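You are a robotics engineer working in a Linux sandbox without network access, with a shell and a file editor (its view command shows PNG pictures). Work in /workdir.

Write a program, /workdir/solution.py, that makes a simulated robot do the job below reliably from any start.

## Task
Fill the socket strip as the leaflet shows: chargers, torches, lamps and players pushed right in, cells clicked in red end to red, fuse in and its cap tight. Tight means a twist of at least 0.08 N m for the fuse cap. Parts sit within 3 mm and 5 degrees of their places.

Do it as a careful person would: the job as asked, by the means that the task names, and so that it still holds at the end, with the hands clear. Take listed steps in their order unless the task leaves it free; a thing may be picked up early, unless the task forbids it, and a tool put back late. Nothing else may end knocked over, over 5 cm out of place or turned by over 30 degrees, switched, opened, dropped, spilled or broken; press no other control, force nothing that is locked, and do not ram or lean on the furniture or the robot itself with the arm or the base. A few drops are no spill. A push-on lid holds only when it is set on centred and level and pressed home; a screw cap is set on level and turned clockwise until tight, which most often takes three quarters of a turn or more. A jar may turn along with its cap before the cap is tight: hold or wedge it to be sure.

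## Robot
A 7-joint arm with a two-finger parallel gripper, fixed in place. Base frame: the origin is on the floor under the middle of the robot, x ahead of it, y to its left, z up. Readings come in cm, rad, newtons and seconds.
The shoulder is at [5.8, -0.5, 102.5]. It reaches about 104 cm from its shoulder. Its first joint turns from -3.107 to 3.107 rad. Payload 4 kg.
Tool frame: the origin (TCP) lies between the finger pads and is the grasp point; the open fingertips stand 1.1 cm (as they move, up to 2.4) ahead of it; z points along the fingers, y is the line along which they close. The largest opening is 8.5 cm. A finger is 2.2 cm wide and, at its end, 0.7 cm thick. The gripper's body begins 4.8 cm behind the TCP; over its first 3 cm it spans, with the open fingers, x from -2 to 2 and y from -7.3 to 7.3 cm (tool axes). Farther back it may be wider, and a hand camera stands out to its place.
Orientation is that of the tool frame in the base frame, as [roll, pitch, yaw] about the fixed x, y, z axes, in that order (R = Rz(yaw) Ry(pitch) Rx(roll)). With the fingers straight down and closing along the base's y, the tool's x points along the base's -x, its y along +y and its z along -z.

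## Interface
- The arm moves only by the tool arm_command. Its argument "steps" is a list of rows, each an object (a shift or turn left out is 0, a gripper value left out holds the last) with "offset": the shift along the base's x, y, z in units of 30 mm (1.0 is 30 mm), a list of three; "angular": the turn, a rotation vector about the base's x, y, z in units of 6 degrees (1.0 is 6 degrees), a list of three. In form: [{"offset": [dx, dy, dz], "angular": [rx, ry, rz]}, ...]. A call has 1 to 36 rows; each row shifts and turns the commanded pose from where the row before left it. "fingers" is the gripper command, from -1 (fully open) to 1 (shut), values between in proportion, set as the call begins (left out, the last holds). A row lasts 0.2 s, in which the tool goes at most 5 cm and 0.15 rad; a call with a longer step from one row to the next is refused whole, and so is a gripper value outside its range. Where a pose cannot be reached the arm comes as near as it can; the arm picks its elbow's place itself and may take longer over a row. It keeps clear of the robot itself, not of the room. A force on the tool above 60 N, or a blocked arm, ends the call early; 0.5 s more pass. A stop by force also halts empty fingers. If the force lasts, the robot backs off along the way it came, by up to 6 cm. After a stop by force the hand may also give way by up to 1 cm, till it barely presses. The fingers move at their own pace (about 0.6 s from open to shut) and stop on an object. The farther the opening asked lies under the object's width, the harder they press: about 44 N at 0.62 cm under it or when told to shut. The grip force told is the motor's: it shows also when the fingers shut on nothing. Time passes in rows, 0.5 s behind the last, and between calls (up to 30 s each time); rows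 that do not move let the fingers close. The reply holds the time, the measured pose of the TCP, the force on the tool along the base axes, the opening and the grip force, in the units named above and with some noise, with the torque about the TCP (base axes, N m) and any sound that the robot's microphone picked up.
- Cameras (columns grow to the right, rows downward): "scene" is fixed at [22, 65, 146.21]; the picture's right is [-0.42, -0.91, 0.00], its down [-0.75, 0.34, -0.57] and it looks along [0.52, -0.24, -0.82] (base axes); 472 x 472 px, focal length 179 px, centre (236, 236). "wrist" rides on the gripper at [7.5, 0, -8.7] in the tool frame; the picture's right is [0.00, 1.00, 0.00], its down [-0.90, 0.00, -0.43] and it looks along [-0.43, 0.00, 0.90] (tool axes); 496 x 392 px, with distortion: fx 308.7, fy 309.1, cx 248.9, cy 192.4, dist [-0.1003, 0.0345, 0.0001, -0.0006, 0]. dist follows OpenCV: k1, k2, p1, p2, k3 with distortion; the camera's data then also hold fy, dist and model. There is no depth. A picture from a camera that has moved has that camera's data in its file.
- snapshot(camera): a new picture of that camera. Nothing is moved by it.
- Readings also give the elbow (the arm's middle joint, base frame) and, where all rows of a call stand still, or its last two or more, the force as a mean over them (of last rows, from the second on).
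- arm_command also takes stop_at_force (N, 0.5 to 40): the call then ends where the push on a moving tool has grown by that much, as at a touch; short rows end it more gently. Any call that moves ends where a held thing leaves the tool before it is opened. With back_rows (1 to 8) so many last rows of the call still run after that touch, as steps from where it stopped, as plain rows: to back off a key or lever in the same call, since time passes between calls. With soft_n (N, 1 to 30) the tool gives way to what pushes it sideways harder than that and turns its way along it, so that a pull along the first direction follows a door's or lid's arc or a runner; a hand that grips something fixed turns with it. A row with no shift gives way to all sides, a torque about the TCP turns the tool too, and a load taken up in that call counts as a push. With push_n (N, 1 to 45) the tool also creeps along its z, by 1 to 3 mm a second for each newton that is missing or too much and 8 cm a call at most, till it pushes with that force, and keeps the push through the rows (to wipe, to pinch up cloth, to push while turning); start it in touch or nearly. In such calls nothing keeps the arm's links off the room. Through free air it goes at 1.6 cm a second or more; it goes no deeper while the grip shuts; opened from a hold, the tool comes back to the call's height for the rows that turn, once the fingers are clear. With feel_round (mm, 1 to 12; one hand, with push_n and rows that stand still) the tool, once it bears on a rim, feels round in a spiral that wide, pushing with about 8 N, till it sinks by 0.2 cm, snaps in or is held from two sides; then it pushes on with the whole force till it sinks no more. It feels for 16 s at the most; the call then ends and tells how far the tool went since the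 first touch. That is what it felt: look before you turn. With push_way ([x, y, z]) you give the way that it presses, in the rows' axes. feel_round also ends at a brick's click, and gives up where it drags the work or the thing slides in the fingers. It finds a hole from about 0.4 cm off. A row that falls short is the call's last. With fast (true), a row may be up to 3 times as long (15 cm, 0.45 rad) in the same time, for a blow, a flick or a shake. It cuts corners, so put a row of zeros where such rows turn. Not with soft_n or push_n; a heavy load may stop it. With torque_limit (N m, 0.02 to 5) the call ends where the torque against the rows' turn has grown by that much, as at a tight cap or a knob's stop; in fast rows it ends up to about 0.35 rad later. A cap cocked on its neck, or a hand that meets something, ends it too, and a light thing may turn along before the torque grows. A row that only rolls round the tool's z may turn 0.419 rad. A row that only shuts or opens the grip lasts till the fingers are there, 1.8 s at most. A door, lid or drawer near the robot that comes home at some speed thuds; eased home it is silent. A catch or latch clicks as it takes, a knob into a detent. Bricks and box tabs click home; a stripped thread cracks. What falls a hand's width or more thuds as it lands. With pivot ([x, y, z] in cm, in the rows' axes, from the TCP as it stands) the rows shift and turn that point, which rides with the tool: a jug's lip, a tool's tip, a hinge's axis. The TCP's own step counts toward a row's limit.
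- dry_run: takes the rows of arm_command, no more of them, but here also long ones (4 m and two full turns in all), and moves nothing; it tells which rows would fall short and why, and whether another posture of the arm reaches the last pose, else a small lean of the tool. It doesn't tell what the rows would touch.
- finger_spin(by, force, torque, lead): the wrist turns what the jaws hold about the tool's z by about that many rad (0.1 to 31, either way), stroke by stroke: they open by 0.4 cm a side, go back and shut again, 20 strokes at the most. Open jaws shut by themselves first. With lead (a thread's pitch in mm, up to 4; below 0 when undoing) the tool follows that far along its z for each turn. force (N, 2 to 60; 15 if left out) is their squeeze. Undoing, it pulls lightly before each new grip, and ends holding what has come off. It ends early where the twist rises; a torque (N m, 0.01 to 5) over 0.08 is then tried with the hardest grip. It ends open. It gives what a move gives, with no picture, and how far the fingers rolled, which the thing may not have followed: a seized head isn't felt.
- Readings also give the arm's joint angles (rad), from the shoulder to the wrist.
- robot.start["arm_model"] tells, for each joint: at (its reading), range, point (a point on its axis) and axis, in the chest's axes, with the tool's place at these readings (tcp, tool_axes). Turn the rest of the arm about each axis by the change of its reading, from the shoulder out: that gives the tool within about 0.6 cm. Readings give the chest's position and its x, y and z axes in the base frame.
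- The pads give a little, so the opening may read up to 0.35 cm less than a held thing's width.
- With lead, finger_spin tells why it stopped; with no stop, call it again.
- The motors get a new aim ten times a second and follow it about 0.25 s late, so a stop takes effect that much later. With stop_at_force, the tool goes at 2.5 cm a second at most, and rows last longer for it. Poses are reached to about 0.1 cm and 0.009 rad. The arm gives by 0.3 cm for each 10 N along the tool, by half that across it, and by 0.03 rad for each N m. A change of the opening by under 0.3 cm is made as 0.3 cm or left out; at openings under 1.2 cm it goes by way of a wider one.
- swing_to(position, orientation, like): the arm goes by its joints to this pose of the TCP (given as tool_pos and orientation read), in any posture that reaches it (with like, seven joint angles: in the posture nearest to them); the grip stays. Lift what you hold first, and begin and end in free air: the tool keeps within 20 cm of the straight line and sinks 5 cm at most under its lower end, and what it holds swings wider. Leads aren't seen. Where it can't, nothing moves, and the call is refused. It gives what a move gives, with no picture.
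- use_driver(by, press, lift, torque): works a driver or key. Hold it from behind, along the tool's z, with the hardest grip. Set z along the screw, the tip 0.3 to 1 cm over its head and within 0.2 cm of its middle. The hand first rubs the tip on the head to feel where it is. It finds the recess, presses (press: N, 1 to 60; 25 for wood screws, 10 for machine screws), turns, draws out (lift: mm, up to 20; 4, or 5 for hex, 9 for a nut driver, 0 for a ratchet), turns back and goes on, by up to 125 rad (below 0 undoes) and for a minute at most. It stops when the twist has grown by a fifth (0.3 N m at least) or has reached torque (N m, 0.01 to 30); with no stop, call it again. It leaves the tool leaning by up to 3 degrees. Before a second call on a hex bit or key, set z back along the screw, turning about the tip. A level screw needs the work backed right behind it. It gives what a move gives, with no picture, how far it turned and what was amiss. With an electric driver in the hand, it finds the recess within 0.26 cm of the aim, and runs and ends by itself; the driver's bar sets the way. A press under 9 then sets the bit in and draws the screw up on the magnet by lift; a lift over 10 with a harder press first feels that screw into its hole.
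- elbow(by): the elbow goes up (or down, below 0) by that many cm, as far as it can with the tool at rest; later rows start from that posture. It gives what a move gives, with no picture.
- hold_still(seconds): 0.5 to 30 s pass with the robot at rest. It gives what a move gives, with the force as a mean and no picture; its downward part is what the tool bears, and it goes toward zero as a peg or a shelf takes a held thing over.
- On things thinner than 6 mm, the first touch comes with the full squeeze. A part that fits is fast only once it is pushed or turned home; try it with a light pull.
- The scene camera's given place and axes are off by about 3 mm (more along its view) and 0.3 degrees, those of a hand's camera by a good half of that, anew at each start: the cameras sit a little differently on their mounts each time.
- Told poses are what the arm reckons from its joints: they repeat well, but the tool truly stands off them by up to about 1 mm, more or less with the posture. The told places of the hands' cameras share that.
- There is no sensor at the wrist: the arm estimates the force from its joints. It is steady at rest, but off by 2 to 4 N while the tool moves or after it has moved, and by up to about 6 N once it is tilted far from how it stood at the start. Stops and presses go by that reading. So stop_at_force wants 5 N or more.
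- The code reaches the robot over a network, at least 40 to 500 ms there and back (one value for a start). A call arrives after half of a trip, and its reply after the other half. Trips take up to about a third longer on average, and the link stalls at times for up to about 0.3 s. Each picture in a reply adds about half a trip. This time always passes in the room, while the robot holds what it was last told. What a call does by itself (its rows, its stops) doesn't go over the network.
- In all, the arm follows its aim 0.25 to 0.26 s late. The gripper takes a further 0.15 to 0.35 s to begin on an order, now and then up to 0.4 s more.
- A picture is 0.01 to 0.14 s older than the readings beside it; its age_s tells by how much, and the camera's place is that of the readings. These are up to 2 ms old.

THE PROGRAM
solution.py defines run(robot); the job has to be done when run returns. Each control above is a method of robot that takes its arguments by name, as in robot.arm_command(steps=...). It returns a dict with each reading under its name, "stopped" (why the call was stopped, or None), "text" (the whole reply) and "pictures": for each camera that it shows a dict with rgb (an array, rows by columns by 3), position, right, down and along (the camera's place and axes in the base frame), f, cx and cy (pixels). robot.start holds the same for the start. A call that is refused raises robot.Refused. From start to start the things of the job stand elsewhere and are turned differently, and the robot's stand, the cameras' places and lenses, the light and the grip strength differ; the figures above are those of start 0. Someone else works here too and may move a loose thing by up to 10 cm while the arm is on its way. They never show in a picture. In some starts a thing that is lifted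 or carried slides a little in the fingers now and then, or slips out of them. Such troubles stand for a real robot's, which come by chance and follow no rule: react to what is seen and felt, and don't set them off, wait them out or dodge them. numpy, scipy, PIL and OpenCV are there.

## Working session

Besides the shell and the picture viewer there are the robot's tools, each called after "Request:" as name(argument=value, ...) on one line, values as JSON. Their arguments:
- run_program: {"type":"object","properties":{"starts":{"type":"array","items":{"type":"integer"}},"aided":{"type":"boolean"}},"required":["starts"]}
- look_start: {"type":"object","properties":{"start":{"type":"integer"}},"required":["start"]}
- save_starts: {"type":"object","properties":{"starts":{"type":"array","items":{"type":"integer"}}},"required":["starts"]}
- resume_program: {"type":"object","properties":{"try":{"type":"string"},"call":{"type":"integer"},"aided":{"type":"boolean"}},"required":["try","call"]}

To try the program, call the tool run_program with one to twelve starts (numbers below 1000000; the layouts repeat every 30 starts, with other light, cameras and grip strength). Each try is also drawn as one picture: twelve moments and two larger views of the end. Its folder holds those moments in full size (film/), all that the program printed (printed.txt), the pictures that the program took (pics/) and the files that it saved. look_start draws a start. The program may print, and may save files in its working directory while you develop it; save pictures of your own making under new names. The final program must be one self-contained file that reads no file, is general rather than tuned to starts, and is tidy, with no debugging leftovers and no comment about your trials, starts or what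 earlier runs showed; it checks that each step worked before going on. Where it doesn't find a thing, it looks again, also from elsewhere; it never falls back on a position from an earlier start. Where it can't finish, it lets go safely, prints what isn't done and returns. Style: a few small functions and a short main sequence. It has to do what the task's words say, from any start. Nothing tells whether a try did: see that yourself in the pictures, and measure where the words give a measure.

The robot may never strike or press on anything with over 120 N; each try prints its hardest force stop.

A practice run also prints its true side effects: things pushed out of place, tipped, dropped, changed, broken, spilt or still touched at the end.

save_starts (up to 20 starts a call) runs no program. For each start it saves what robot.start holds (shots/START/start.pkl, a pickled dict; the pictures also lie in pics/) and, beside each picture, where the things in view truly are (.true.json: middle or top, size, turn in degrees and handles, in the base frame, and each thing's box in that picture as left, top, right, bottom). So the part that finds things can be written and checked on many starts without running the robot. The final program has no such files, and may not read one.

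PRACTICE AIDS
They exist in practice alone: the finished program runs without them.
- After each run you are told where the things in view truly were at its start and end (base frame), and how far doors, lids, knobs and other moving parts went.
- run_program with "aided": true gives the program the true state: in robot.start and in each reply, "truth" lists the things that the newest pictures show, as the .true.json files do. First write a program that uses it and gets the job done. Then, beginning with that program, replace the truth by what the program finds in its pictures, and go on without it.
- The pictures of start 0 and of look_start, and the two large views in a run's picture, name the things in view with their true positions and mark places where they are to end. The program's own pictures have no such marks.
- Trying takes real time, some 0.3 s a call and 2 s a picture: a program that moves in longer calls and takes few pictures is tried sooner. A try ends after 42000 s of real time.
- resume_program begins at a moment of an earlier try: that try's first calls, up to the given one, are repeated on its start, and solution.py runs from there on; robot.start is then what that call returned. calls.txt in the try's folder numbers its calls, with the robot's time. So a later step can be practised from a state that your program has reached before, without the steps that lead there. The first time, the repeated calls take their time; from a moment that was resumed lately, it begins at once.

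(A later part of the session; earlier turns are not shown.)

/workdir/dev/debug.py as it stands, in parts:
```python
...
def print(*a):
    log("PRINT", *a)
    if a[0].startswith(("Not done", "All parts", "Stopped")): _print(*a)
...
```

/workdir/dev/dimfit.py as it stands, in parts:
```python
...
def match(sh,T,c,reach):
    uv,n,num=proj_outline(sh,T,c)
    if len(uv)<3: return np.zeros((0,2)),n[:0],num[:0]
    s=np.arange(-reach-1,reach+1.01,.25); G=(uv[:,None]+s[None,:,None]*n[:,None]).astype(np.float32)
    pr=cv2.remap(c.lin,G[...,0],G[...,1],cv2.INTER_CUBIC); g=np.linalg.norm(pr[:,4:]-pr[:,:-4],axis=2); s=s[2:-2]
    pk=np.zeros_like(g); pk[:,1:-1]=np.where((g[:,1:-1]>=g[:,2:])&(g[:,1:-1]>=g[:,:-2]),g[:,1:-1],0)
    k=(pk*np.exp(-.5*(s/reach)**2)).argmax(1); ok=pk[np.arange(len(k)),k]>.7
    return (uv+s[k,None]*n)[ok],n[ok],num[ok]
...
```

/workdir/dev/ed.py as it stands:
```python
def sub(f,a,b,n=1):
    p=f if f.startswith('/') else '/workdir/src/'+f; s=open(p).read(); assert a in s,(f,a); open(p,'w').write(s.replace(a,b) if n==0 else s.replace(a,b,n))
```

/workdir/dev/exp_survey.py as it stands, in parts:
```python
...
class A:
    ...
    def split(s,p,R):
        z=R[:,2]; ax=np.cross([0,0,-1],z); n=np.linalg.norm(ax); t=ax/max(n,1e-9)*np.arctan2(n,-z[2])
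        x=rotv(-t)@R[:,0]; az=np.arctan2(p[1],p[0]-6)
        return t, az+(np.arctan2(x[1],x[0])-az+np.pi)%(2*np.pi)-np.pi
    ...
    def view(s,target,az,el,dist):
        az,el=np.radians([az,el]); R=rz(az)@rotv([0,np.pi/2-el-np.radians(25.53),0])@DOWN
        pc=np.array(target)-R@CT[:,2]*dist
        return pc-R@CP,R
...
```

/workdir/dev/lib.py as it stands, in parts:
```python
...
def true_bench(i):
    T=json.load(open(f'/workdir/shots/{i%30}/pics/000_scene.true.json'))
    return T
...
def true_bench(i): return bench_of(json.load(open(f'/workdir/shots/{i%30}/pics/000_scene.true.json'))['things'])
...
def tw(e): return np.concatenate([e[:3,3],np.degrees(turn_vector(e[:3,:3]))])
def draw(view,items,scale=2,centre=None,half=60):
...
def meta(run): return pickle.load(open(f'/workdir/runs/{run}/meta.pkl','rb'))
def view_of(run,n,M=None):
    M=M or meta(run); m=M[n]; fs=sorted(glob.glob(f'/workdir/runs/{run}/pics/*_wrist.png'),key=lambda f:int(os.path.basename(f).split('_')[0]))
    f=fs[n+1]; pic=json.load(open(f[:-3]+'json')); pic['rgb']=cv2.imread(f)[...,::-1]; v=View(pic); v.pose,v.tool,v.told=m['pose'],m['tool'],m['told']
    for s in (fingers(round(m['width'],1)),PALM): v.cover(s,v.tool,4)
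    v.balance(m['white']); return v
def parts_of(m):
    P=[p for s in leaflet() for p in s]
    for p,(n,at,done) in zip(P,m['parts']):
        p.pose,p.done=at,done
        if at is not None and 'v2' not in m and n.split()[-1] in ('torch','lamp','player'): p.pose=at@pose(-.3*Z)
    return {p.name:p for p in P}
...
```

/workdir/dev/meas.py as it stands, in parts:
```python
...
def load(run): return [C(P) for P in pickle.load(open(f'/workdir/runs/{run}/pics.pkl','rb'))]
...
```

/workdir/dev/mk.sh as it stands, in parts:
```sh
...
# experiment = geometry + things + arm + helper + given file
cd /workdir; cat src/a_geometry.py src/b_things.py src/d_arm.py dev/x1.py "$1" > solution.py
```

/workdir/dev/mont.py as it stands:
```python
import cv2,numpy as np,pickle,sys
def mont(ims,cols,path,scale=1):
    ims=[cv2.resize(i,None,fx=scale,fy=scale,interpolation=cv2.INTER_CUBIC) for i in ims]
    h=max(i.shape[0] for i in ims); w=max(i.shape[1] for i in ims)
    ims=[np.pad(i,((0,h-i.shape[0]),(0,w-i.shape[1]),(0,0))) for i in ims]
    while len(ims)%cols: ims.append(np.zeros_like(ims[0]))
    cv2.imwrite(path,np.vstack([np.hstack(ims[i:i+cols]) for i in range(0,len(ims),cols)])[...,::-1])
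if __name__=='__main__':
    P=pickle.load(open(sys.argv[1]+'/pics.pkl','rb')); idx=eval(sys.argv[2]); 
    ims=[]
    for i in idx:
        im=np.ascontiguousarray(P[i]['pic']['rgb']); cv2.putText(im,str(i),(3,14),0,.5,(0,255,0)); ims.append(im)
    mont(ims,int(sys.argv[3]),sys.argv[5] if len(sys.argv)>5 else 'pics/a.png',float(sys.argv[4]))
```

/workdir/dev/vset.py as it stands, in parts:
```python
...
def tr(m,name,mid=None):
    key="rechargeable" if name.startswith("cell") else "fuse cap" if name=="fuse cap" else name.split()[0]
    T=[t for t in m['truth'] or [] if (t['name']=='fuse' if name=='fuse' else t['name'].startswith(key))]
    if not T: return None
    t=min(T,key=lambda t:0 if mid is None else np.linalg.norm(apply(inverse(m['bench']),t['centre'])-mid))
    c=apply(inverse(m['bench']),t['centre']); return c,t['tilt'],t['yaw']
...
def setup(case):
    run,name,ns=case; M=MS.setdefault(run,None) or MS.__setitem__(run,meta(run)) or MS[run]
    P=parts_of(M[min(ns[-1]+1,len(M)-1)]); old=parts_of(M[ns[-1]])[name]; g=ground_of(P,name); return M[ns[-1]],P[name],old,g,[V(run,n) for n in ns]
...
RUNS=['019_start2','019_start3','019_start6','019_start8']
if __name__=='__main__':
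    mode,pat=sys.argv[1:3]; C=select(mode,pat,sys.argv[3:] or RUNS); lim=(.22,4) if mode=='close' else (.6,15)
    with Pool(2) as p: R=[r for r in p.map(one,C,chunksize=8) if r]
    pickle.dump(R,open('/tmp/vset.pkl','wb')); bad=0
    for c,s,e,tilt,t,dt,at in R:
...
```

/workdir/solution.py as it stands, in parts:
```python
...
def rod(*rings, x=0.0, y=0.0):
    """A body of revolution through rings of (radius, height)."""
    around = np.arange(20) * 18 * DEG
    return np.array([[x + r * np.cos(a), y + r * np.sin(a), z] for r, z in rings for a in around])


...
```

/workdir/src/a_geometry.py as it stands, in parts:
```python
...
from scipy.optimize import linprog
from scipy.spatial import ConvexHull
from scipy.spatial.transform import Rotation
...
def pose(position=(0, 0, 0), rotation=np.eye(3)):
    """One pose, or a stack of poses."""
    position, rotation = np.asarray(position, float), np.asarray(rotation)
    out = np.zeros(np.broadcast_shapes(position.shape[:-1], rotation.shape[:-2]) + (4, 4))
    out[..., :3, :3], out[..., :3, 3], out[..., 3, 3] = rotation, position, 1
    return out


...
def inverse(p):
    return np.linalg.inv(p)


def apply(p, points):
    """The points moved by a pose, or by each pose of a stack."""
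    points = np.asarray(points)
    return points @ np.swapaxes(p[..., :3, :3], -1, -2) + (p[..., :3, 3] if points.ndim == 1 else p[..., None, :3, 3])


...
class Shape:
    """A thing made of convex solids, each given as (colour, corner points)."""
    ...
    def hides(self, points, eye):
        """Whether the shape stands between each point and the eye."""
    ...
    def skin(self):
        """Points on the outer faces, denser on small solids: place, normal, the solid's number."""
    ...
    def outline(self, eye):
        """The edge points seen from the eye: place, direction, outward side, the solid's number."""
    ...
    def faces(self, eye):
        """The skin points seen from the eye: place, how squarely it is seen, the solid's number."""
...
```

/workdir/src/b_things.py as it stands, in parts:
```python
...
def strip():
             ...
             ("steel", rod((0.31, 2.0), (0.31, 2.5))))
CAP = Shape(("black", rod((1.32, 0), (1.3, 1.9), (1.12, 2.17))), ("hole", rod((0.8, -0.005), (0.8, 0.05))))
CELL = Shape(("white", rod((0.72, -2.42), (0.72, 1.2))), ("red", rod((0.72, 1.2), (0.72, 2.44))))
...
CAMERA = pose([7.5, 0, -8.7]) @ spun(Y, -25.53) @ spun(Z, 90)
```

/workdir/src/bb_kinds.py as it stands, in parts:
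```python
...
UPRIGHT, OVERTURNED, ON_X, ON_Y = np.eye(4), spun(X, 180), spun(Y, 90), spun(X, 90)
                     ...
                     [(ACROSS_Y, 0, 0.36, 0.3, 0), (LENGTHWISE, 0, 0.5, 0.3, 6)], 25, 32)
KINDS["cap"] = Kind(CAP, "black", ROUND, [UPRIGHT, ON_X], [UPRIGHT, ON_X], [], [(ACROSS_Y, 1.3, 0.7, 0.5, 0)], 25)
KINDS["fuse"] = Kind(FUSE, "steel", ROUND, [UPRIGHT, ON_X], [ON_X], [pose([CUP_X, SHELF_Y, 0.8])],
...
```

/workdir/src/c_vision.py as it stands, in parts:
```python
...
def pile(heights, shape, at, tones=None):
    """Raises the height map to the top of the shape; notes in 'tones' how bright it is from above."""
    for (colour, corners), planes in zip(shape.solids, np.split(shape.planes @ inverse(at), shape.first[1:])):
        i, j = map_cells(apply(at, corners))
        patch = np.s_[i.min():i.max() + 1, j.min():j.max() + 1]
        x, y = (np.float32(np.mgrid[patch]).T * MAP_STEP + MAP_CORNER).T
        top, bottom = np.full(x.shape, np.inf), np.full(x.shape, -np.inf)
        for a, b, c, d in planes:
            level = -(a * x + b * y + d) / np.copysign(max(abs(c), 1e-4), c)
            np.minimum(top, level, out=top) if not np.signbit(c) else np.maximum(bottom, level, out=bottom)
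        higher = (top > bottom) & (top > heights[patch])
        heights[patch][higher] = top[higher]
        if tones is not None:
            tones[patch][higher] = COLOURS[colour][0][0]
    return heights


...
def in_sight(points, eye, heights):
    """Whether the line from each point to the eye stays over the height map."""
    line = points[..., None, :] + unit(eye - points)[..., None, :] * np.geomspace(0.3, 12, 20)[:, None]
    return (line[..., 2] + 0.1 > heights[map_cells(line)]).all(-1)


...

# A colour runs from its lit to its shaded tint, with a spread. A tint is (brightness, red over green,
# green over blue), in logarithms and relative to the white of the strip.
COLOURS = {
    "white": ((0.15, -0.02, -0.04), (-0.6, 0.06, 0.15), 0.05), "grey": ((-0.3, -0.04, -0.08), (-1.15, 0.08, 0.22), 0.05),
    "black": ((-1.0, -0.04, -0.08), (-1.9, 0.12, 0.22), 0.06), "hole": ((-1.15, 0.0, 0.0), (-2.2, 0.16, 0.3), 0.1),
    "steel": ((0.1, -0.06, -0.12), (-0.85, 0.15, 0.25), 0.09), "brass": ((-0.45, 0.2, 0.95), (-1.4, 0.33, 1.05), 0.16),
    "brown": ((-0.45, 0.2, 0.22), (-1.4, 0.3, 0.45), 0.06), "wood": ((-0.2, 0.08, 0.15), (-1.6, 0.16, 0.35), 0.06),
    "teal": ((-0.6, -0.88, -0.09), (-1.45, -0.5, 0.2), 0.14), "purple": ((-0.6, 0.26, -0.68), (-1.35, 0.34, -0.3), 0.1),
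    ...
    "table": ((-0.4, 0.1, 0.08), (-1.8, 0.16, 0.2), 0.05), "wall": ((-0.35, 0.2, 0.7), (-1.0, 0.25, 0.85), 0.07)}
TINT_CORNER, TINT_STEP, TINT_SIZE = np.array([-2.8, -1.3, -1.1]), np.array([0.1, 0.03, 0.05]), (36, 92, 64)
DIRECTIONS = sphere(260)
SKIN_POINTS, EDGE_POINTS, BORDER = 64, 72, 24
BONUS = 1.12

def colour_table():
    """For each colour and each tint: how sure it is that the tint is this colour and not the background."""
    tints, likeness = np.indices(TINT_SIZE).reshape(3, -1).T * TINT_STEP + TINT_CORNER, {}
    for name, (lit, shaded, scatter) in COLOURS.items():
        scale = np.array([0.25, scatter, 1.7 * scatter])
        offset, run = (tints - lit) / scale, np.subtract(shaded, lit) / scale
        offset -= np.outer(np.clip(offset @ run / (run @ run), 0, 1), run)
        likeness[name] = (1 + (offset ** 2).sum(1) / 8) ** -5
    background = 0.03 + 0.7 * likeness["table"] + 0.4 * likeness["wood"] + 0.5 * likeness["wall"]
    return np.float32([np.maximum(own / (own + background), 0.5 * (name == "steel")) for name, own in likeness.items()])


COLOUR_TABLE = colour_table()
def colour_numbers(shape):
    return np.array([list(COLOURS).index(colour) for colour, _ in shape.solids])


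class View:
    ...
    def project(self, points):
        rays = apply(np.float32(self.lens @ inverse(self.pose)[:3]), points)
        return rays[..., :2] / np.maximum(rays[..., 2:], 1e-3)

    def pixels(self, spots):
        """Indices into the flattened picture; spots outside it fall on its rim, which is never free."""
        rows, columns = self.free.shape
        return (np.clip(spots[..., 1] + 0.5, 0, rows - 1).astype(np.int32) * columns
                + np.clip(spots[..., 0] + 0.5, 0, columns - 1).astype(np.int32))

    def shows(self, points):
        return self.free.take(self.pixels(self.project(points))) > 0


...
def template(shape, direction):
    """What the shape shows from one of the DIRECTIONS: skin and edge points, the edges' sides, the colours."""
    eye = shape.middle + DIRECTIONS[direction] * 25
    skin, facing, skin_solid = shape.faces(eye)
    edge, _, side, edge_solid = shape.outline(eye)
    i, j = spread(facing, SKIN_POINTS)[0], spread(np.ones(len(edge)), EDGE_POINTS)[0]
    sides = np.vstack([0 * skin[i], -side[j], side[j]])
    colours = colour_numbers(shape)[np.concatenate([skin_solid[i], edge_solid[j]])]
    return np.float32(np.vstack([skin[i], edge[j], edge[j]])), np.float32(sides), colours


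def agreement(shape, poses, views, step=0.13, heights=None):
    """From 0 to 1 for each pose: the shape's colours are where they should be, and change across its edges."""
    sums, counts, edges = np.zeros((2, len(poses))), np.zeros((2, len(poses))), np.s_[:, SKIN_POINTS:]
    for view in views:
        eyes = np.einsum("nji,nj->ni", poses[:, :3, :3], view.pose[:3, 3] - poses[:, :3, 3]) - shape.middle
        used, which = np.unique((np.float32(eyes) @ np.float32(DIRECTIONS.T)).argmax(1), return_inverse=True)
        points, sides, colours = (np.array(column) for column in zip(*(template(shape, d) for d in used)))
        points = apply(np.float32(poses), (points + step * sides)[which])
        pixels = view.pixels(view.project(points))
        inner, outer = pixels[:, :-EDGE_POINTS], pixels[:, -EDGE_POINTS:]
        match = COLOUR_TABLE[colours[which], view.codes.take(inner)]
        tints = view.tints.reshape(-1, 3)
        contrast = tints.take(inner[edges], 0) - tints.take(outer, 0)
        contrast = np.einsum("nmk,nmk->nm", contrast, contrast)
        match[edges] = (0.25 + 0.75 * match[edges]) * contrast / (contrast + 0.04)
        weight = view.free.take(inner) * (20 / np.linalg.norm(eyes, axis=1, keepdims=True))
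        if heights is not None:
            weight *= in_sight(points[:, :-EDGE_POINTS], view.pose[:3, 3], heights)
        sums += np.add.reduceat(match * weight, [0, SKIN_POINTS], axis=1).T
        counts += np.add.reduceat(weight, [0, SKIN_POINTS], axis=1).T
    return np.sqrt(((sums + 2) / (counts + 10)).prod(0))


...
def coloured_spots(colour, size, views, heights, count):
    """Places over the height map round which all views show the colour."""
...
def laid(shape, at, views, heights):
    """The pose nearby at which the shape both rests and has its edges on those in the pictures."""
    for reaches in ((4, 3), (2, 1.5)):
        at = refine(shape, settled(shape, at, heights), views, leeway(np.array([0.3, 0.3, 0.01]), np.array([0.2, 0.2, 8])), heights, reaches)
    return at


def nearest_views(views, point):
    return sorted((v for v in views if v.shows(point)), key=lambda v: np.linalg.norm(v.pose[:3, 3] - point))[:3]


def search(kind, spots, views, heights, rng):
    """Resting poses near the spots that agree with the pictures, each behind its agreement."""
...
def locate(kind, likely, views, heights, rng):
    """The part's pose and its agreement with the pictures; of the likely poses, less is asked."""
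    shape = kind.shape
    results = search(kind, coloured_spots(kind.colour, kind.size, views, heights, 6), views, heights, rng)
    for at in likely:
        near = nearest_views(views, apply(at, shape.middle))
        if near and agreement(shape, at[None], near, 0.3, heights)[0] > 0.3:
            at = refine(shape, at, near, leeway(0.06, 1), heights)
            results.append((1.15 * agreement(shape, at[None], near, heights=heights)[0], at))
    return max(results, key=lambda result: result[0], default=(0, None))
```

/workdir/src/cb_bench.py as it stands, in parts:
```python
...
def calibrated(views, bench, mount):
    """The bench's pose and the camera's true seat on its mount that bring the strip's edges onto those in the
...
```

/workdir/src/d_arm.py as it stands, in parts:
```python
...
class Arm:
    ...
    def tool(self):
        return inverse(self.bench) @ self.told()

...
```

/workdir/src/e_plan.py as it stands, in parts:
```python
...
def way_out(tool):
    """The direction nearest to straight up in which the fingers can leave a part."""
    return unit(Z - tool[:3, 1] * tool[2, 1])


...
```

```bash
cd /workdir && cat > /tmp/a.py <<'E'
exec(open('/workdir/dev/lib.py').read())
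for run in ['019_start2','019_start3','019_start6','019_start8']:
    M=meta(run); k=next(i for i,m in enumerate(M) if m['white'] is not None); w=M[k]['white']
    for m in M[:k]: m['white']=w
    views=[view_of(run,n,M) for n in range(k-5,k)]
    b,mo,fit=calibrated(views,M[k-1]['bench'],np.eye(4)); print(run,k,tw(inverse(true_bench(int(run[9:])))@b),tw(mo),fit,'old',tw(inverse(true_bench(int(run[9:])))@M[k]['bench']))
    for m in M[k:]:
        m['bench'],m['mount']=b,mo; m['pose']=inverse(b)@m['told']@mo; m['tool']=inverse(b)@m['told']@inverse(CAMERA)
    os.system(f'cp -n runs/{run}/meta.pkl runs/{run}/meta0.pkl'); pickle.dump(M,open(f'/workdir/runs/{run}/meta.pkl','wb'))
E
python /tmp/a.py; sed -i 's/^BONUS = 1.12/BONUS = 1.2/' src/c_vision.py; time python dev/vset.py close '.'
```

```text
019_start2 7 [-0.   -0.    0.    0.01  0.01  0.01] [-0.   -0.1   0.05  0.02  0.01  0.08] 0.8825831702544031 old [-0.   -0.02  0.08  0.    0.01  0.06]
019_start3 7 [ 0.    0.11  0.    0.   -0.    0.03] [ 0.05 -0.    0.   -0.23 -0.1   0.02] 0.8218959463772741 old [-0.    0.11  0.03  0.    0.    0.04]
019_start6 7 [-0.02  0.15  0.    0.01 -0.   -0.04] [ 0.13 -0.2   0.09 -0.26 -0.13  0.03] 0.85357025337282 old [-0.04  0.1   0.23  0.   -0.01  0.05]
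019_start8 7 [ 0.04 -0.03  0.    0.01 -0.01  0.01] [-0.08  0.11  0.29  0.15  0.15 -0.1 ] 0.8669100564221706 old [ 0.04 -0.03  0.12  0.   -0.02  0.11]
start2 fuse cap 43 0.93 err [-0.03  0.15  0.26] tilt 0/0 at [-22.3   9.4   5.4]
start2 fuse cap 75 0.90 err [-0.08  0.06  0.26] tilt 0/0 at [-22.2   9.5   5.4]
start2 yellow torch 314 0.43 err [0.05 0.27 0.22] tilt 89/85 at [-21.   -4.4   0.8]
start3 green lamp 195 0.88 err [-0.05 -0.06 -0.25] tilt 100/103 at [-34.3  -9.    1.4]
start3 yellow torch 377 0.59 err [-0.12  0.08  0.22] tilt 90/85 at [-15.2  -9.8   2.4]
start3 yellow torch 453 0.59 err [0.05 0.14 0.22] tilt 90/85 at [-16.3  -8.6   2.4]
start3 yellow torch 464 0.61 err [0.11 0.15 0.22] tilt 90/85 at [-16.   -8.3   2.4]
start6 teal charger 72 0.77 err [-0.02  0.23 -0.  ] tilt 90/90 at [35.2 -6.4  2.6]
start6 red torch 107 0.81 err [-0.03  0.12  0.22] tilt 89/85 at [-14.1 -13.1   0.8]
start6 red torch 118 0.81 err [-0.12  0.18  0.22] tilt 90/85 at [-14.  -13.    0.8]
start6 red torch 129 0.79 err [-0.09  0.09  0.22] tilt 89/85 at [-14.6 -12.8   0.8]
start6 red torch 140 0.79 err [-0.04  0.03  0.22] tilt 89/85 at [-14.6 -11.6   0.8]
start6 yellow torch 223 0.63 err [0.03 0.25 0.19] tilt 90/90 at [-13.7  -8.4   2.2]
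start6 yellow torch 232 0.51 err [ 0.36  0.52 -0.15] tilt 22/27 at [-12.2  -8.5   4.3]
start8 red torch 98 0.76 err [-0.2   0.05  0.22] tilt 90/85 at [-16.3  -4.6   0.8]
start8 yellow torch 188 0.37 err [28.93 16.03  6.57] tilt 26/0 at [-23.6  -8.5   4.1]
start8 yellow torch 222 0.41 err [27.63 17.31  5.83] tilt 13/0 at [-23.6  -8.5   4.1]
start8 yellow torch 362 0.65 err [-6.56 -4.8  -3.31] tilt 85/0 at [-23.6  -8.4   4.1]
start8 yellow torch 372 0.64 err [-1.07 -0.73 -1.33] tilt 87/0 at [-23.6  -8.4   4.1]
162 cases 19 listed; median abs err [0.04 0.07 0.03] score 0.76 cpu 0.9
real	1m24.389s
user	2m37.591s
sys	0m0.877s
```

```bash
cd /workdir && cat > dev/vshow.py <<'E'
# vshow.py N1,N2,... : draws the results of the last vset run whose last view has these numbers
src=open('/workdir/dev/vset.py').read().split("if __name__")[0]; exec(src)
R=pickle.load(open('/tmp/vset.pkl','rb')); ims=[]; want=eval('['+sys.argv[1]+']'); half=int(sys.argv[2]) if len(sys.argv)>2 else 75
for c,s,e,tilt,t,dt,at in R:
    if c[2][-1] in want and (len(sys.argv)<4 or sys.argv[3] in c[1]):
        m,part,old,g,views=setup(c); sh=part.kind.shape; mid=t[0] if at is None else apply(at,sh.middle)
        for v in (nearest_views(views,mid)+views)[:2]:
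            im=draw(v,[(sh,at)],2,mid,half); cv2.putText(im,f"{c[0][4:]} {c[2][-1]} {s:.2f}",(3,14),0,.5,(0,255,0)); ims.append(im)
mont(ims,min(6,len(ims)),'/workdir/pics/a.png')
E
python dev/vshow.py 362,372,188,232,314,107
```

```text
(no output)
```

View /workdir/pics/a.png

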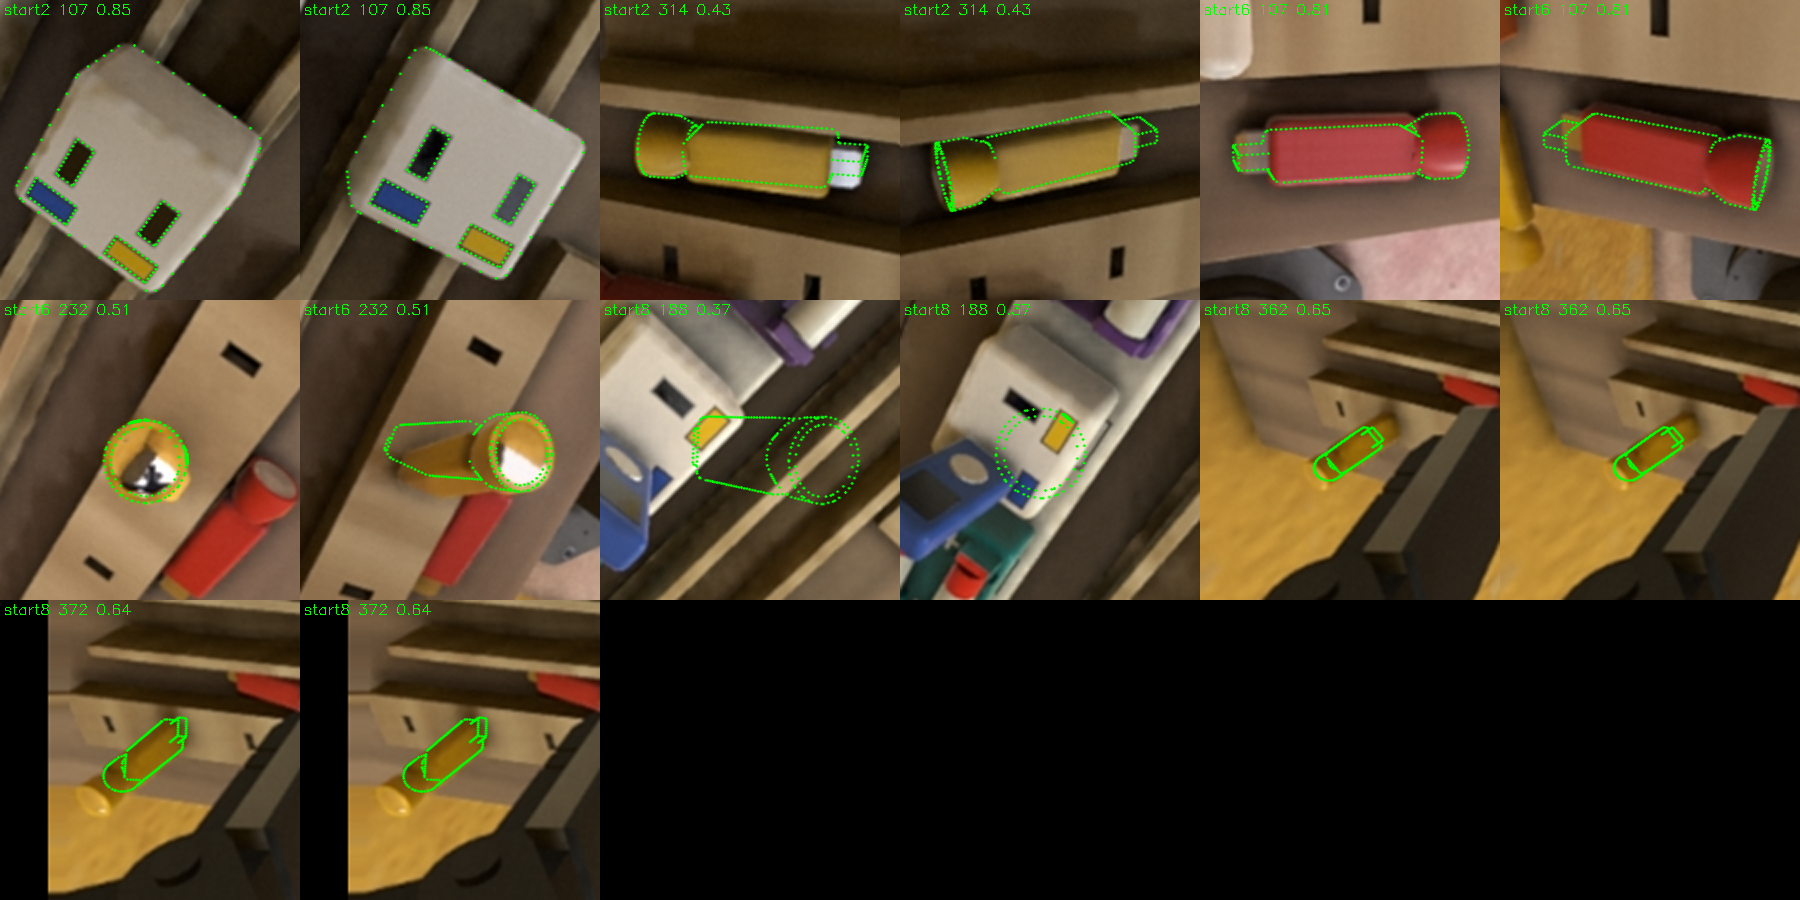

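```bash
cd /workdir && cat > /tmp/a.py <<'E'
src=open('/workdir/dev/vset.py').read().split("if __name__")[0]; exec(src)
R=pickle.load(open('/tmp/vset.pkl','rb')); D={}
for c,s,e,tilt,t,dt,at in R:
    if abs(e).max()>.2: continue
    m,part,old,g,views=setup(c); sh=part.kind.shape
    for v in views:
        p,f,num=sh.faces(apply(inverse(at),v.pose[:3,3])); p=apply(at,p); ok=(f>.3)&v.shows(p)&in_sight(p,v.pose[:3,3],g); px=v.pixels(v.project(p[ok])); cn=colour_numbers(sh)[num[ok]]
        T=v.tints.reshape(-1,3)[px]/[1,1,.7]; mt=COLOUR_TABLE[cn,v.codes.take(px)]
        for k in np.unique(cn): D.setdefault(list(COLOURS)[k],[]).append(np.c_[T,mt][cn==k])
for k,L in D.items():
    A=np.vstack(L); s=k.ljust(7)+'n%5d m%.2f |'%(len(A),A[:,3].mean())
    for lo,hi in ((-.3,1),(-.7,-.3),(-1.1,-.7),(-1.5,-1.1),(-1.9,-1.5),(-3,-1.9)):
        B=A[(A[:,0]>lo)&(A[:,0]<=hi)]
        s+=' %2d%% %5.2f %5.2f m%.1f|'%(100*len(B)/len(A),*np.median(B[:,1:3],0),B[:,3].mean()) if len(B)>.015*len(A) else ' '*21+'|'
    print(s)
E
python /tmp/a.py
```

```text
steel  n 3297 m0.70 | 35% -0.05 -0.10 m0.9| 35%  0.10  0.14 m0.6| 17%  0.14  0.18 m0.6|  8%  0.08  0.15 m0.5|  2%  0.06  0.19 m0.5|                     |
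brown  n  105 m0.80 |                     |  5%  0.10  0.17 m0.3| 28%  0.23  0.34 m0.8| 63%  0.30  0.51 m0.8|  1%  0.34  0.60 m0.7|                     |
black  n 1627 m0.73 |                     |  2% -0.04 -0.10 m0.7| 32% -0.02 -0.08 m0.9| 33%  0.04  0.02 m0.8| 15%  0.12  0.20 m0.6| 16%  0.18  0.39 m0.4|
hole   n  813 m0.46 |  3% -0.06 -0.12 m0.1| 43% -0.08 -0.16 m0.5| 16%  0.04  0.04 m0.7| 20%  0.15  0.37 m0.4| 10%  0.21  0.60 m0.4|  4%  0.16  0.29 m0.7|
red    n 2933 m0.77 |  2%  0.50 -0.09 m0.4| 33%  0.73 -0.05 m0.8| 35%  1.00  0.12 m0.8| 23%  0.87  0.28 m0.7|  4%  0.75  0.31 m0.5|                     |
green  n 2224 m0.78 |  2% -0.28  0.15 m0.2| 42% -0.56  0.32 m0.8| 31% -0.64  0.49 m0.9| 14% -0.30  0.54 m0.7|  9% -0.31  0.67 m0.7|                     |
teal   n 3247 m0.75 |                     | 21% -0.60 -0.08 m0.8| 27% -0.63 -0.01 m0.9| 26% -0.51  0.09 m0.9| 14% -0.79  0.07 m0.6|  9% -0.83  0.18 m0.2|
purple n 2491 m0.78 |                     | 17%  0.18 -0.50 m0.9| 30%  0.28 -0.56 m0.9| 32%  0.26 -0.37 m0.8| 13%  0.42 -0.67 m0.5|  5%  0.52 -0.72 m0.1|
grey   n  666 m0.83 | 35% -0.04 -0.08 m0.9| 32% -0.02 -0.04 m0.9| 31%  0.07  0.13 m0.6|                     |                     |                     |
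pink   n 1035 m0.89 | 48%  0.47 -0.29 m0.9| 23%  0.56 -0.20 m0.9| 26%  0.60  0.05 m0.9|                     |                     |                     |
orange n  448 m0.86 |                     | 34%  0.59  0.64 m0.9| 37%  0.64  0.73 m0.9| 24%  0.68  0.79 m0.9|  3%  0.77  1.35 m0.3|                     |
white  n 5487 m0.71 | 69% -0.00 -0.00 m0.9| 19%  0.07  0.18 m0.5|  9%  0.10  0.31 m0.2|                     |                     |                     |
brass  n  525 m0.68 | 15%  0.11  0.72 m0.6| 31%  0.16  0.76 m0.7| 32%  0.22  0.76 m0.7| 17%  0.28  0.94 m0.8|  2%  0.26  0.70 m0.7|                     |
blue   n  787 m0.88 |                     | 29% -0.27 -0.58 m0.9| 38% -0.21 -0.52 m0.9| 24% -0.12 -0.25 m0.9|  6% -0.07  0.01 m0.7|                     |
yellow n 4689 m0.62 | 21%  0.14  0.68 m0.3| 40%  0.17  1.11 m0.7| 26%  0.22  1.55 m0.8|  9%  0.27  1.11 m0.5|  2%  0.29  0.95 m0.3|                     |
```

```bash
cd /workdir && python - <<'E'
exec(open('/workdir/dev/ed.py').read())
s=open('/workdir/src/c_vision.py').read(); a=s.index('# A colour runs from'); b=s.index('TINT_CORNER, TINT_STEP')
s=s[:a]+'''# A colour has a spread, and runs from its lit to its shaded tint. A tint is (brightness, red over green,
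# green over blue), in logarithms and relative to the white of the strip. Steel also mirrors any other tint.
COLOURS = {
    "white": (0.05, (0.15, -0.02, -0.04), (-0.6, 0.06, 0.15)),
    "grey": (0.05, (-0.3, -0.04, -0.08), (-1.15, 0.08, 0.22)),
    "black": (0.06, (-1.0, -0.04, -0.08), (-2.1, 0.15, 0.3)),
    "hole": (0.1, (-1.15, 0.0, 0.0), (-2.2, 0.16, 0.3)),
    "steel": (0.09, (0.1, -0.06, -0.12), (-0.85, 0.15, 0.25)),
    "brass": (0.16, (-0.45, 0.2, 0.85), (-1.4, 0.3, 1.0)),
    "brown": (0.06, (-0.45, 0.2, 0.22), (-1.4, 0.3, 0.5)),
    "teal": (0.14, (-0.5, -0.6, -0.09), (-1.1, -0.65, 0.05), (-1.9, -0.8, 0.15)),
    "purple": (0.11, (-0.5, 0.18, -0.5), (-1.2, 0.3, -0.48), (-1.9, 0.48, -0.7)),
    "red": (0.12, (-0.4, 0.65, -0.08), (-0.85, 1.02, 0.1), (-1.6, 0.78, 0.3)),
    "green": (0.12, (-0.4, -0.45, 0.25), (-0.85, -0.68, 0.5), (-1.6, -0.3, 0.62)),
    "blue": (0.1, (-0.55, -0.35, -0.68), (-1.4, -0.1, -0.15)),
    "pink": (0.09, (-0.1, 0.48, -0.32), (-1.05, 0.57, 0.06)),
    "orange": (0.11, (-0.4, 0.57, 0.68), (-1.3, 0.66, 0.8)),
    "yellow": (0.12, (-0.2, 0.13, 0.7), (-0.8, 0.21, 1.55), (-1.5, 0.28, 1.05)),
    "wood": (0.06, (-0.2, 0.08, 0.15), (-1.6, 0.16, 0.35)),
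    "table": (0.05, (-0.4, 0.1, 0.08), (-1.8, 0.16, 0.2)),
    "wall": (0.07, (-0.35, 0.2, 0.7), (-1.0, 0.25, 0.85))}
'''+s[b:]
open('/workdir/src/c_vision.py','w').write(s)
sub('c_vision.py','''    for name, (lit, shaded, scatter) in COLOURS.items():
        scale = np.array([0.25, scatter, 1.7 * scatter])
        offset, run = (tints - lit) / scale, np.subtract(shaded, lit) / scale
        offset -= np.outer(np.clip(offset @ run / (run @ run), 0, 1), run)
        likeness[name] = (1 + (offset ** 2).sum(1) / 8) ** -5
''','''    for name, (scatter, *course) in COLOURS.items():
        scale = np.array([0.25, scatter, 1.7 * scatter])
        course = np.linspace(course[:-1], course[1:], 30).reshape(-1, 3)
        likeness[name] = (1 + KDTree(course / scale).query(tints / scale)[0] ** 2 / 8) ** -5
''')
sub('c_vision.py','COLOURS[colour][0][0]','COLOURS[colour][1][0]')
sub('a_geometry.py','import ConvexHull','import ConvexHull, KDTree')
sub('c_vision.py','''        match[edges] = (0.25 + 0.75 * match[edges]) * contrast / (contrast + 0.04)
''','''        beyond = COLOUR_TABLE[colours[which][edges], view.codes.take(outer)]
        match[edges] = (0.25 + 0.75 * match[edges]) * (1 - BEYOND * beyond ** 2) * contrast / (contrast + 0.04)
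''')
sub('c_vision.py','BONUS = 1.2','BONUS, BEYOND = 1.2, 0.6')
E
time python dev/vset.py close '.'
```

```text
start2 fuse cap 43 0.82 err [-0.03  0.16  0.26] tilt 0/0 at [-22.3   9.4   5.4]
start2 fuse cap 75 0.83 err [-0.08  0.06  0.26] tilt 0/0 at [-22.2   9.5   5.4]
start2 yellow torch 314 0.67 err [0.03 0.22 0.65] tilt 92/85 at [-21.   -4.4   0.8]
start3 green lamp 195 0.84 err [-0.05 -0.05 -0.25] tilt 100/103 at [-34.3  -9.    1.4]
start3 yellow torch 377 0.72 err [-0.08  0.08  0.22] tilt 89/85 at [-15.2  -9.8   2.4]
start6 teal charger 72 0.69 err [-0.02  0.23 -0.  ] tilt 90/90 at [35.2 -6.4  2.6]
start8 fuse cap 21 0.78 err [-0.08 -0.04 -0.21] tilt 0/90 at [ 28.5 -14.3   1.3]
start8 red torch 98 0.81 err [-0.17 -0.05  0.22] tilt 89/85 at [-16.3  -4.6   0.8]
start8 yellow torch 188 0.40 err [42.07  7.42 -1.34] tilt 27/0 at [-23.6  -8.5   4.1]
start8 yellow torch 222 0.49 err [20.41 21.94 -3.09] tilt 89/0 at [-23.6  -8.5   4.1]
start8 yellow torch 372 0.60 err [0.69 0.63 0.95] tilt 0/0 at [-23.6  -8.4   4.1]
162 cases 11 listed; median abs err [0.04 0.07 0.02] score 0.77 cpu 0.9
real	1m22.716s
user	2m38.076s
sys	0m0.876s
```

```bash
cd /workdir && python dev/vshow.py 21,188,222,314 70; python - <<'E'
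import pickle,numpy as np
R=pickle.load(open('/tmp/vset.pkl','rb')); D={}
for c,s,e,tilt,t,dt,at in R:
    if abs(e).max()<.3: D.setdefault(c[1].rstrip('1234'),[]).append(s)
print({k:(round(min(v),2),round(float(np.median(v)),2)) for k,v in D.items()})
E
```

```text
{'fuse': (np.float64(0.69), 0.71), 'fuse cap': (np.float64(0.78), 0.82), 'black charger': (np.float64(0.66), 0.68), 'teal charger': (np.float64(0.68), 0.71), 'purple charger': (np.float64(0.73), 0.73), 'grey charger': (np.float64(0.76), 0.79), 'white charger': (np.float64(0.68), 0.74), 'cell ': (np.float64(0.75), 0.77), 'blue player': (np.float64(0.64), 0.73), 'green lamp': (np.float64(0.58), 0.86), 'red torch': (np.float64(0.68), 0.82), 'pink player': (np.float64(0.73), 0.75), 'orange lamp': (np.float64(0.6), 0.65), 'yellow torch': (np.float64(0.52), 0.77)}
```

View /workdir/pics/a.png

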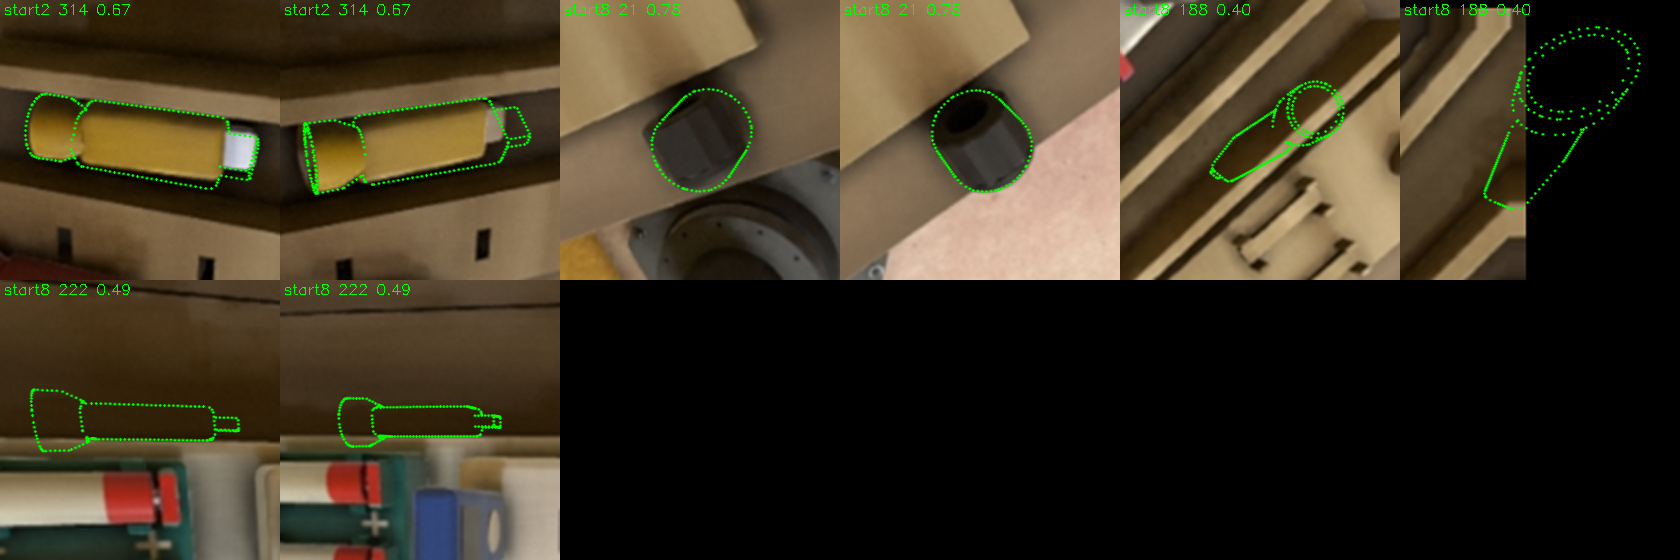

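```bash
cd /workdir && python - <<'E'
exec(open('/workdir/dev/ed.py').read())
sub('c_vision.py','''    "wall": (0.07,''','''    "shadow": (0.08, (-1.3, 0.2, 0.5), (-1.9, 0.32, 1.0)),
    "wall": (0.07,''')
sub('c_vision.py','''+ 0.5 * likeness["wall"]''','''+ 0.5 * (likeness["wall"] + likeness["shadow"])''')
E
cat > /tmp/a.py <<'E'
src=open('/workdir/dev/vset.py').read().split("if __name__")[0]; exec(src)
c=('019_start8','fuse cap',[20,21]); m,part,old,g,views=setup(c); k=part.kind; sh=k.shape; ims=[]
for seed in range(2):
  res=search(k,coloured_spots(k.colour,k.size,views,g,6),views,g,np.random.default_rng(seed))
  for s,at in sorted(res,key=lambda r:-r[0])[:6]: print('%.2f'%s,apply(at,sh.middle),at[:3,2])
print(old.pose[:3,2],apply(old.pose,sh.middle),tr(m,'fuse cap'))
at=laid(sh,part.pose,views,g); print(agreement(sh,np.array([at,part.pose]),views),at[:3,2],apply(at,sh.middle))
ims=[draw(v,[(sh,at)],5,apply(at,sh.middle),35) for v in views]
c=('019_start2','fuse cap',[20,21]); m,part,old,g,views=setup(c); at=laid(sh,part.pose,views,g); ims+=[draw(v,[(sh,at)],5,apply(at,sh.middle),35) for v in views]
mont(ims,4,'/workdir/pics/a.png')
E
python /tmp/a.py
```

```text
0.77 [ 28.42 -14.31   1.09] [0. 0. 1.]
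0.77 [ 28.41 -14.31   1.09] [ 0. -0.  1.]
0.77 [ 28.41 -14.31   1.09] [ 0. -0.  1.]
0.77 [ 28.41 -14.31   1.09] [0. 0. 1.]
0.66 [ 28.47 -14.29   1.15] [-0.1   0.06  0.99]
0.66 [ 28.46 -14.29   1.15] [-0.07  0.04  1.  ]
0.79 [ 28.42 -14.03   1.29] [-0.14  0.99 -0.01]
0.78 [ 28.42 -14.31   1.09] [ 0. -0.  1.]
0.77 [ 28.42 -14.32   1.09] [ 0. -0.  1.]
0.76 [ 28.42 -14.31   1.09] [ 0. -0.  1.]
0.67 [ 28.45 -14.29   1.14] [-0.07  0.04  1.  ]
0.67 [ 28.41 -14.07   1.23] [-0.12  0.99 -0.04]
[-0.01 -1.   -0.02] [ 28.36 -14.17   1.26] (array([ 28.49, -14.27,   1.3 ]), 90, -44.0)
[0.65 0.62] [ 0.02 -1.   -0.01] [ 28.41 -14.2    1.29]
```

View /workdir/pics/a.png

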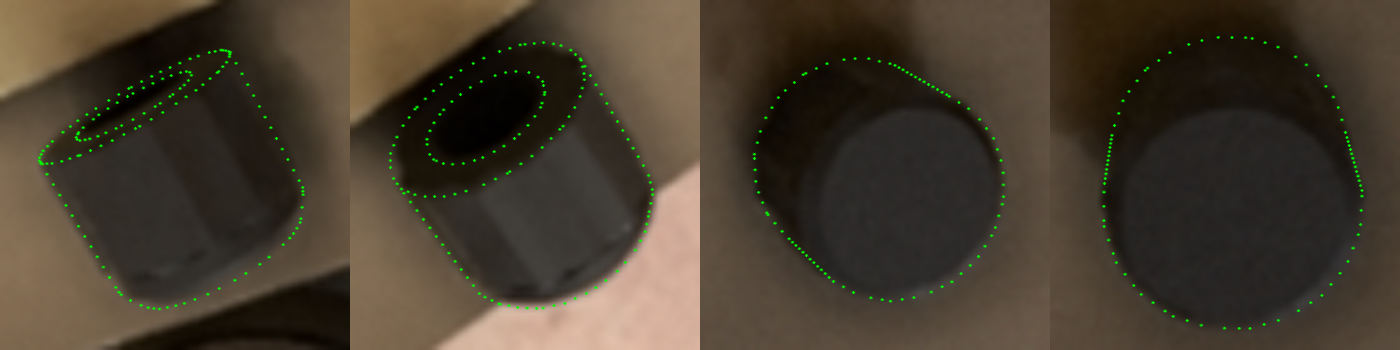

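```bash
cd /workdir && python - <<'E'
exec(open('/workdir/dev/ed.py').read())
sub('b_things.py','''CAP = Shape(("black", rod((1.32, 0), (1.3, 1.9), (1.12, 2.17))), ("hole", rod((0.8, -0.005), (0.8, 0.05))))''',
'''CAP = Shape(("black", rod((1.32, 0), (1.3, 1.9), (1.12, 2.17))), ("black", rod((1.1, 2.12), (1.1, 2.175))),
            ("void", rod((0.78, -0.005), (0.78, 0.05))))''')
sub('c_vision.py','''    "steel": (0.09''','''    "void": (0.15, (-2.4, 0.1, 0.2), (-2.8, 0.05, 0.1)),
    "steel": (0.09''')
sub('bb_kinds.py','''ROUND, [UPRIGHT, ON_X], [UPRIGHT, ON_X], []''','''ROUND, [UPRIGHT, OVERTURNED, ON_X, ON_X], [UPRIGHT, ON_X], []''')
sub('c_vision.py','''skin and edge points, the edges' sides, the colours."""''','''skin and edge points, the edges' sides, the colours, and
    which edges are on its outline."""''')
sub('c_vision.py','''    return np.float32(np.vstack([skin[i], edge[j], edge[j]])), np.float32(sides), colours
''','''    outermost = ~shape.hides(2 * (edge[j] + 0.1 * side[j]) - eye, eye)
    return np.float32(np.vstack([skin[i], edge[j], edge[j]])), np.float32(sides), colours, outermost
''')
sub('c_vision.py','points, sides, colours = (np.array','points, sides, colours, outermost = (np.array')
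sub('c_vision.py','view.codes.take(outer)]','view.codes.take(outer)] * outermost[which]')
E
time python dev/vset.py close '.'; time python dev/vset.py survey '.'
```

```text
start2 fuse cap 43 0.83 err [-0.03  0.17  0.26] tilt 0/0 at [-22.3   9.4   5.4]
start2 fuse cap 75 0.86 err [-0.09  0.07  0.26] tilt 0/0 at [-22.2   9.5   5.4]
start3 green lamp 195 0.84 err [-0.05 -0.05 -0.25] tilt 100/103 at [-34.3  -9.    1.4]
start3 yellow torch 377 0.73 err [-0.11  0.08  0.22] tilt 90/85 at [-15.2  -9.8   2.4]
start6 teal charger 72 0.78 err [-0.02  0.23 -0.  ] tilt 90/90 at [35.2 -6.4  2.6]
start6 yellow torch 211 0.86 err [0.04 0.23 0.09] tilt 87/85 at [35.2 -6.2  0.8]
start6 yellow torch 232 0.55 err [-0.17  0.44  0.23] tilt 32/27 at [-12.2  -8.5   4.3]
start8 yellow torch 188 0.42 err [17.66 -8.35 -0.65] tilt 0/0 at [-23.6  -8.5   4.1]
start8 yellow torch 222 0.44 err [13.22 -8.21 -3.09] tilt 89/0 at [-23.6  -8.5   4.1]
start8 yellow torch 362 0.56 err [-1.94 -1.3  -1.8 ] tilt 92/0 at [-23.6  -8.4   4.1]
start8 yellow torch 372 0.56 err [0.88 0.78 0.95] tilt 0/0 at [-23.6  -8.4   4.1]
162 cases 11 listed; median abs err [0.04 0.07 0.02] score 0.79 cpu 0.8
start3 blue player 14 0.56 err [53.53  0.71 -2.65] tilt 90/0 at [-8.6 -8.5  3.9]
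start3 orange lamp 73 0.54 err [-0.03  0.02  0.95] tilt 0/0 at [-18.6  -8.5   4.7]
start3 blue player 73 0.55 err [47.3   0.63 -2.65] tilt 90/0 at [-8.6 -8.5  3.9]
start6 orange lamp 14 0.58 err [0.01 0.11 0.95] tilt 0/0 at [-18.6  -8.6   4.7]
start8 fuse cap 14 0.73 err [-0.16  0.02 -0.21] tilt 0/90 at [ 28.5 -14.3   1.3]
start8 pink player 73 0.67 err [-0.06 -0.01  0.95] tilt 0/0 at [-3.6 -8.5  3.9]
157 cases 6 listed; median abs err [0.05 0.06 0.04] score 0.76 cpu 1.3
real	1m17.442s
user	2m27.920s
sys	0m0.825s

real	1m57.653s
user	3m45.510s
sys	0m1.060s
```

```bash
cd /workdir && sed -i 's/results.append((1.15 \* agreement/results.append((1.3 * agreement/' src/c_vision.py && cat > dev/hset.py <<'E'
src=open('/workdir/dev/vset.py').read().split("if __name__")[0]; exec(src)
def job(run):
    M=meta(run); out=[]
    for i,m in enumerate(M):
        if not m['held']: continue
        P=parts_of(m); p=P[m['held']]; sh=p.kind.shape
        if not M[i-1]['held']: prior=m['in_hand']@(pose(-.3*Z) if 'v2' not in m and p.name.split()[-1] in('torch','lamp','player') else np.eye(4)); k=0
        k+=1
        if k>2 or m['width']<.3: continue
        v=view_of(run,i,M); at=v.tool@prior; a=tr(m,p.name,apply(at,sh.middle))
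        if a is None: continue
        down=-way_out(v.tool); S=np.arange(-.2,2.1,.1); sc=agreement(sh,pose(np.outer(S,down))@at,[v],.1)
        e=a[0]-apply(at,sh.middle); out.append((run,i,p.name,e@down,np.linalg.norm(e-down*(e@down)),S[sc.argmax()],sc[:5].max(),sc.max(),k))
    return out
with Pool(2) as pl: R=sum(pl.map(job,sys.argv[1:] or RUNS+['017_start1']),[])
for r in R:
    if abs(r[3])>.3 or (r[5]>.25 and r[7]>1.05*r[6]): print(r[0][4:],r[1],r[2],'true %.2f (side %.2f) seen %.1f  %.2f -> %.2f  k%d'%r[3:])
print(len(R))
E
python dev/hset.py
```

```text
start2 54 fuse cap true -0.36 (side 0.44) seen 0.0  0.69 -> 0.69  k2
start2 100 white charger true 1.55 (side 0.06) seen 1.6  0.21 -> 0.50  k1
start2 316 yellow torch true 0.28 (side 0.13) seen 0.6  0.39 -> 0.55  k1
start2 317 yellow torch true 0.32 (side 0.13) seen 0.5  0.47 -> 0.56  k2
start3 154 green lamp true -0.03 (side 0.19) seen 1.9  0.38 -> 0.41  k2
start3 295 green lamp true 0.01 (side 0.20) seen 1.4  0.41 -> 0.44  k2
start3 315 orange lamp true 0.37 (side 0.15) seen 0.4  0.47 -> 0.53  k1
start3 316 orange lamp true 0.43 (side 0.19) seen 0.6  0.52 -> 0.58  k2
start3 337 pink player true -0.33 (side 0.11) seen -0.2  0.49 -> 0.49  k1
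start3 338 pink player true -0.40 (side 0.22) seen -0.2  0.50 -> 0.50  k2
start3 421 yellow torch true 0.14 (side 0.17) seen 0.8  0.57 -> 0.64  k1
start3 471 yellow torch true -0.34 (side 0.11) seen -0.2  0.56 -> 0.56  k2
start6 18 fuse true 0.09 (side 0.15) seen 0.4  0.37 -> 0.40  k1
start6 19 fuse true 0.13 (side 0.07) seen 0.4  0.40 -> 0.44  k2
start6 58 grey charger true 0.13 (side 0.04) seen 0.4  0.53 -> 0.62  k1
start6 66 teal charger true 0.09 (side 0.16) seen 0.4  0.49 -> 0.52  k1
start6 193 pink player true 0.06 (side 0.04) seen 1.0  0.49 -> 0.55  k1
start6 194 pink player true 0.10 (side 0.01) seen 0.9  0.49 -> 0.55  k2
start6 201 orange lamp true 0.03 (side 0.06) seen 0.5  0.38 -> 0.42  k1
start8 29 fuse cap true -2.76 (side 0.29) seen 0.2  0.68 -> 0.68  k2
192
```

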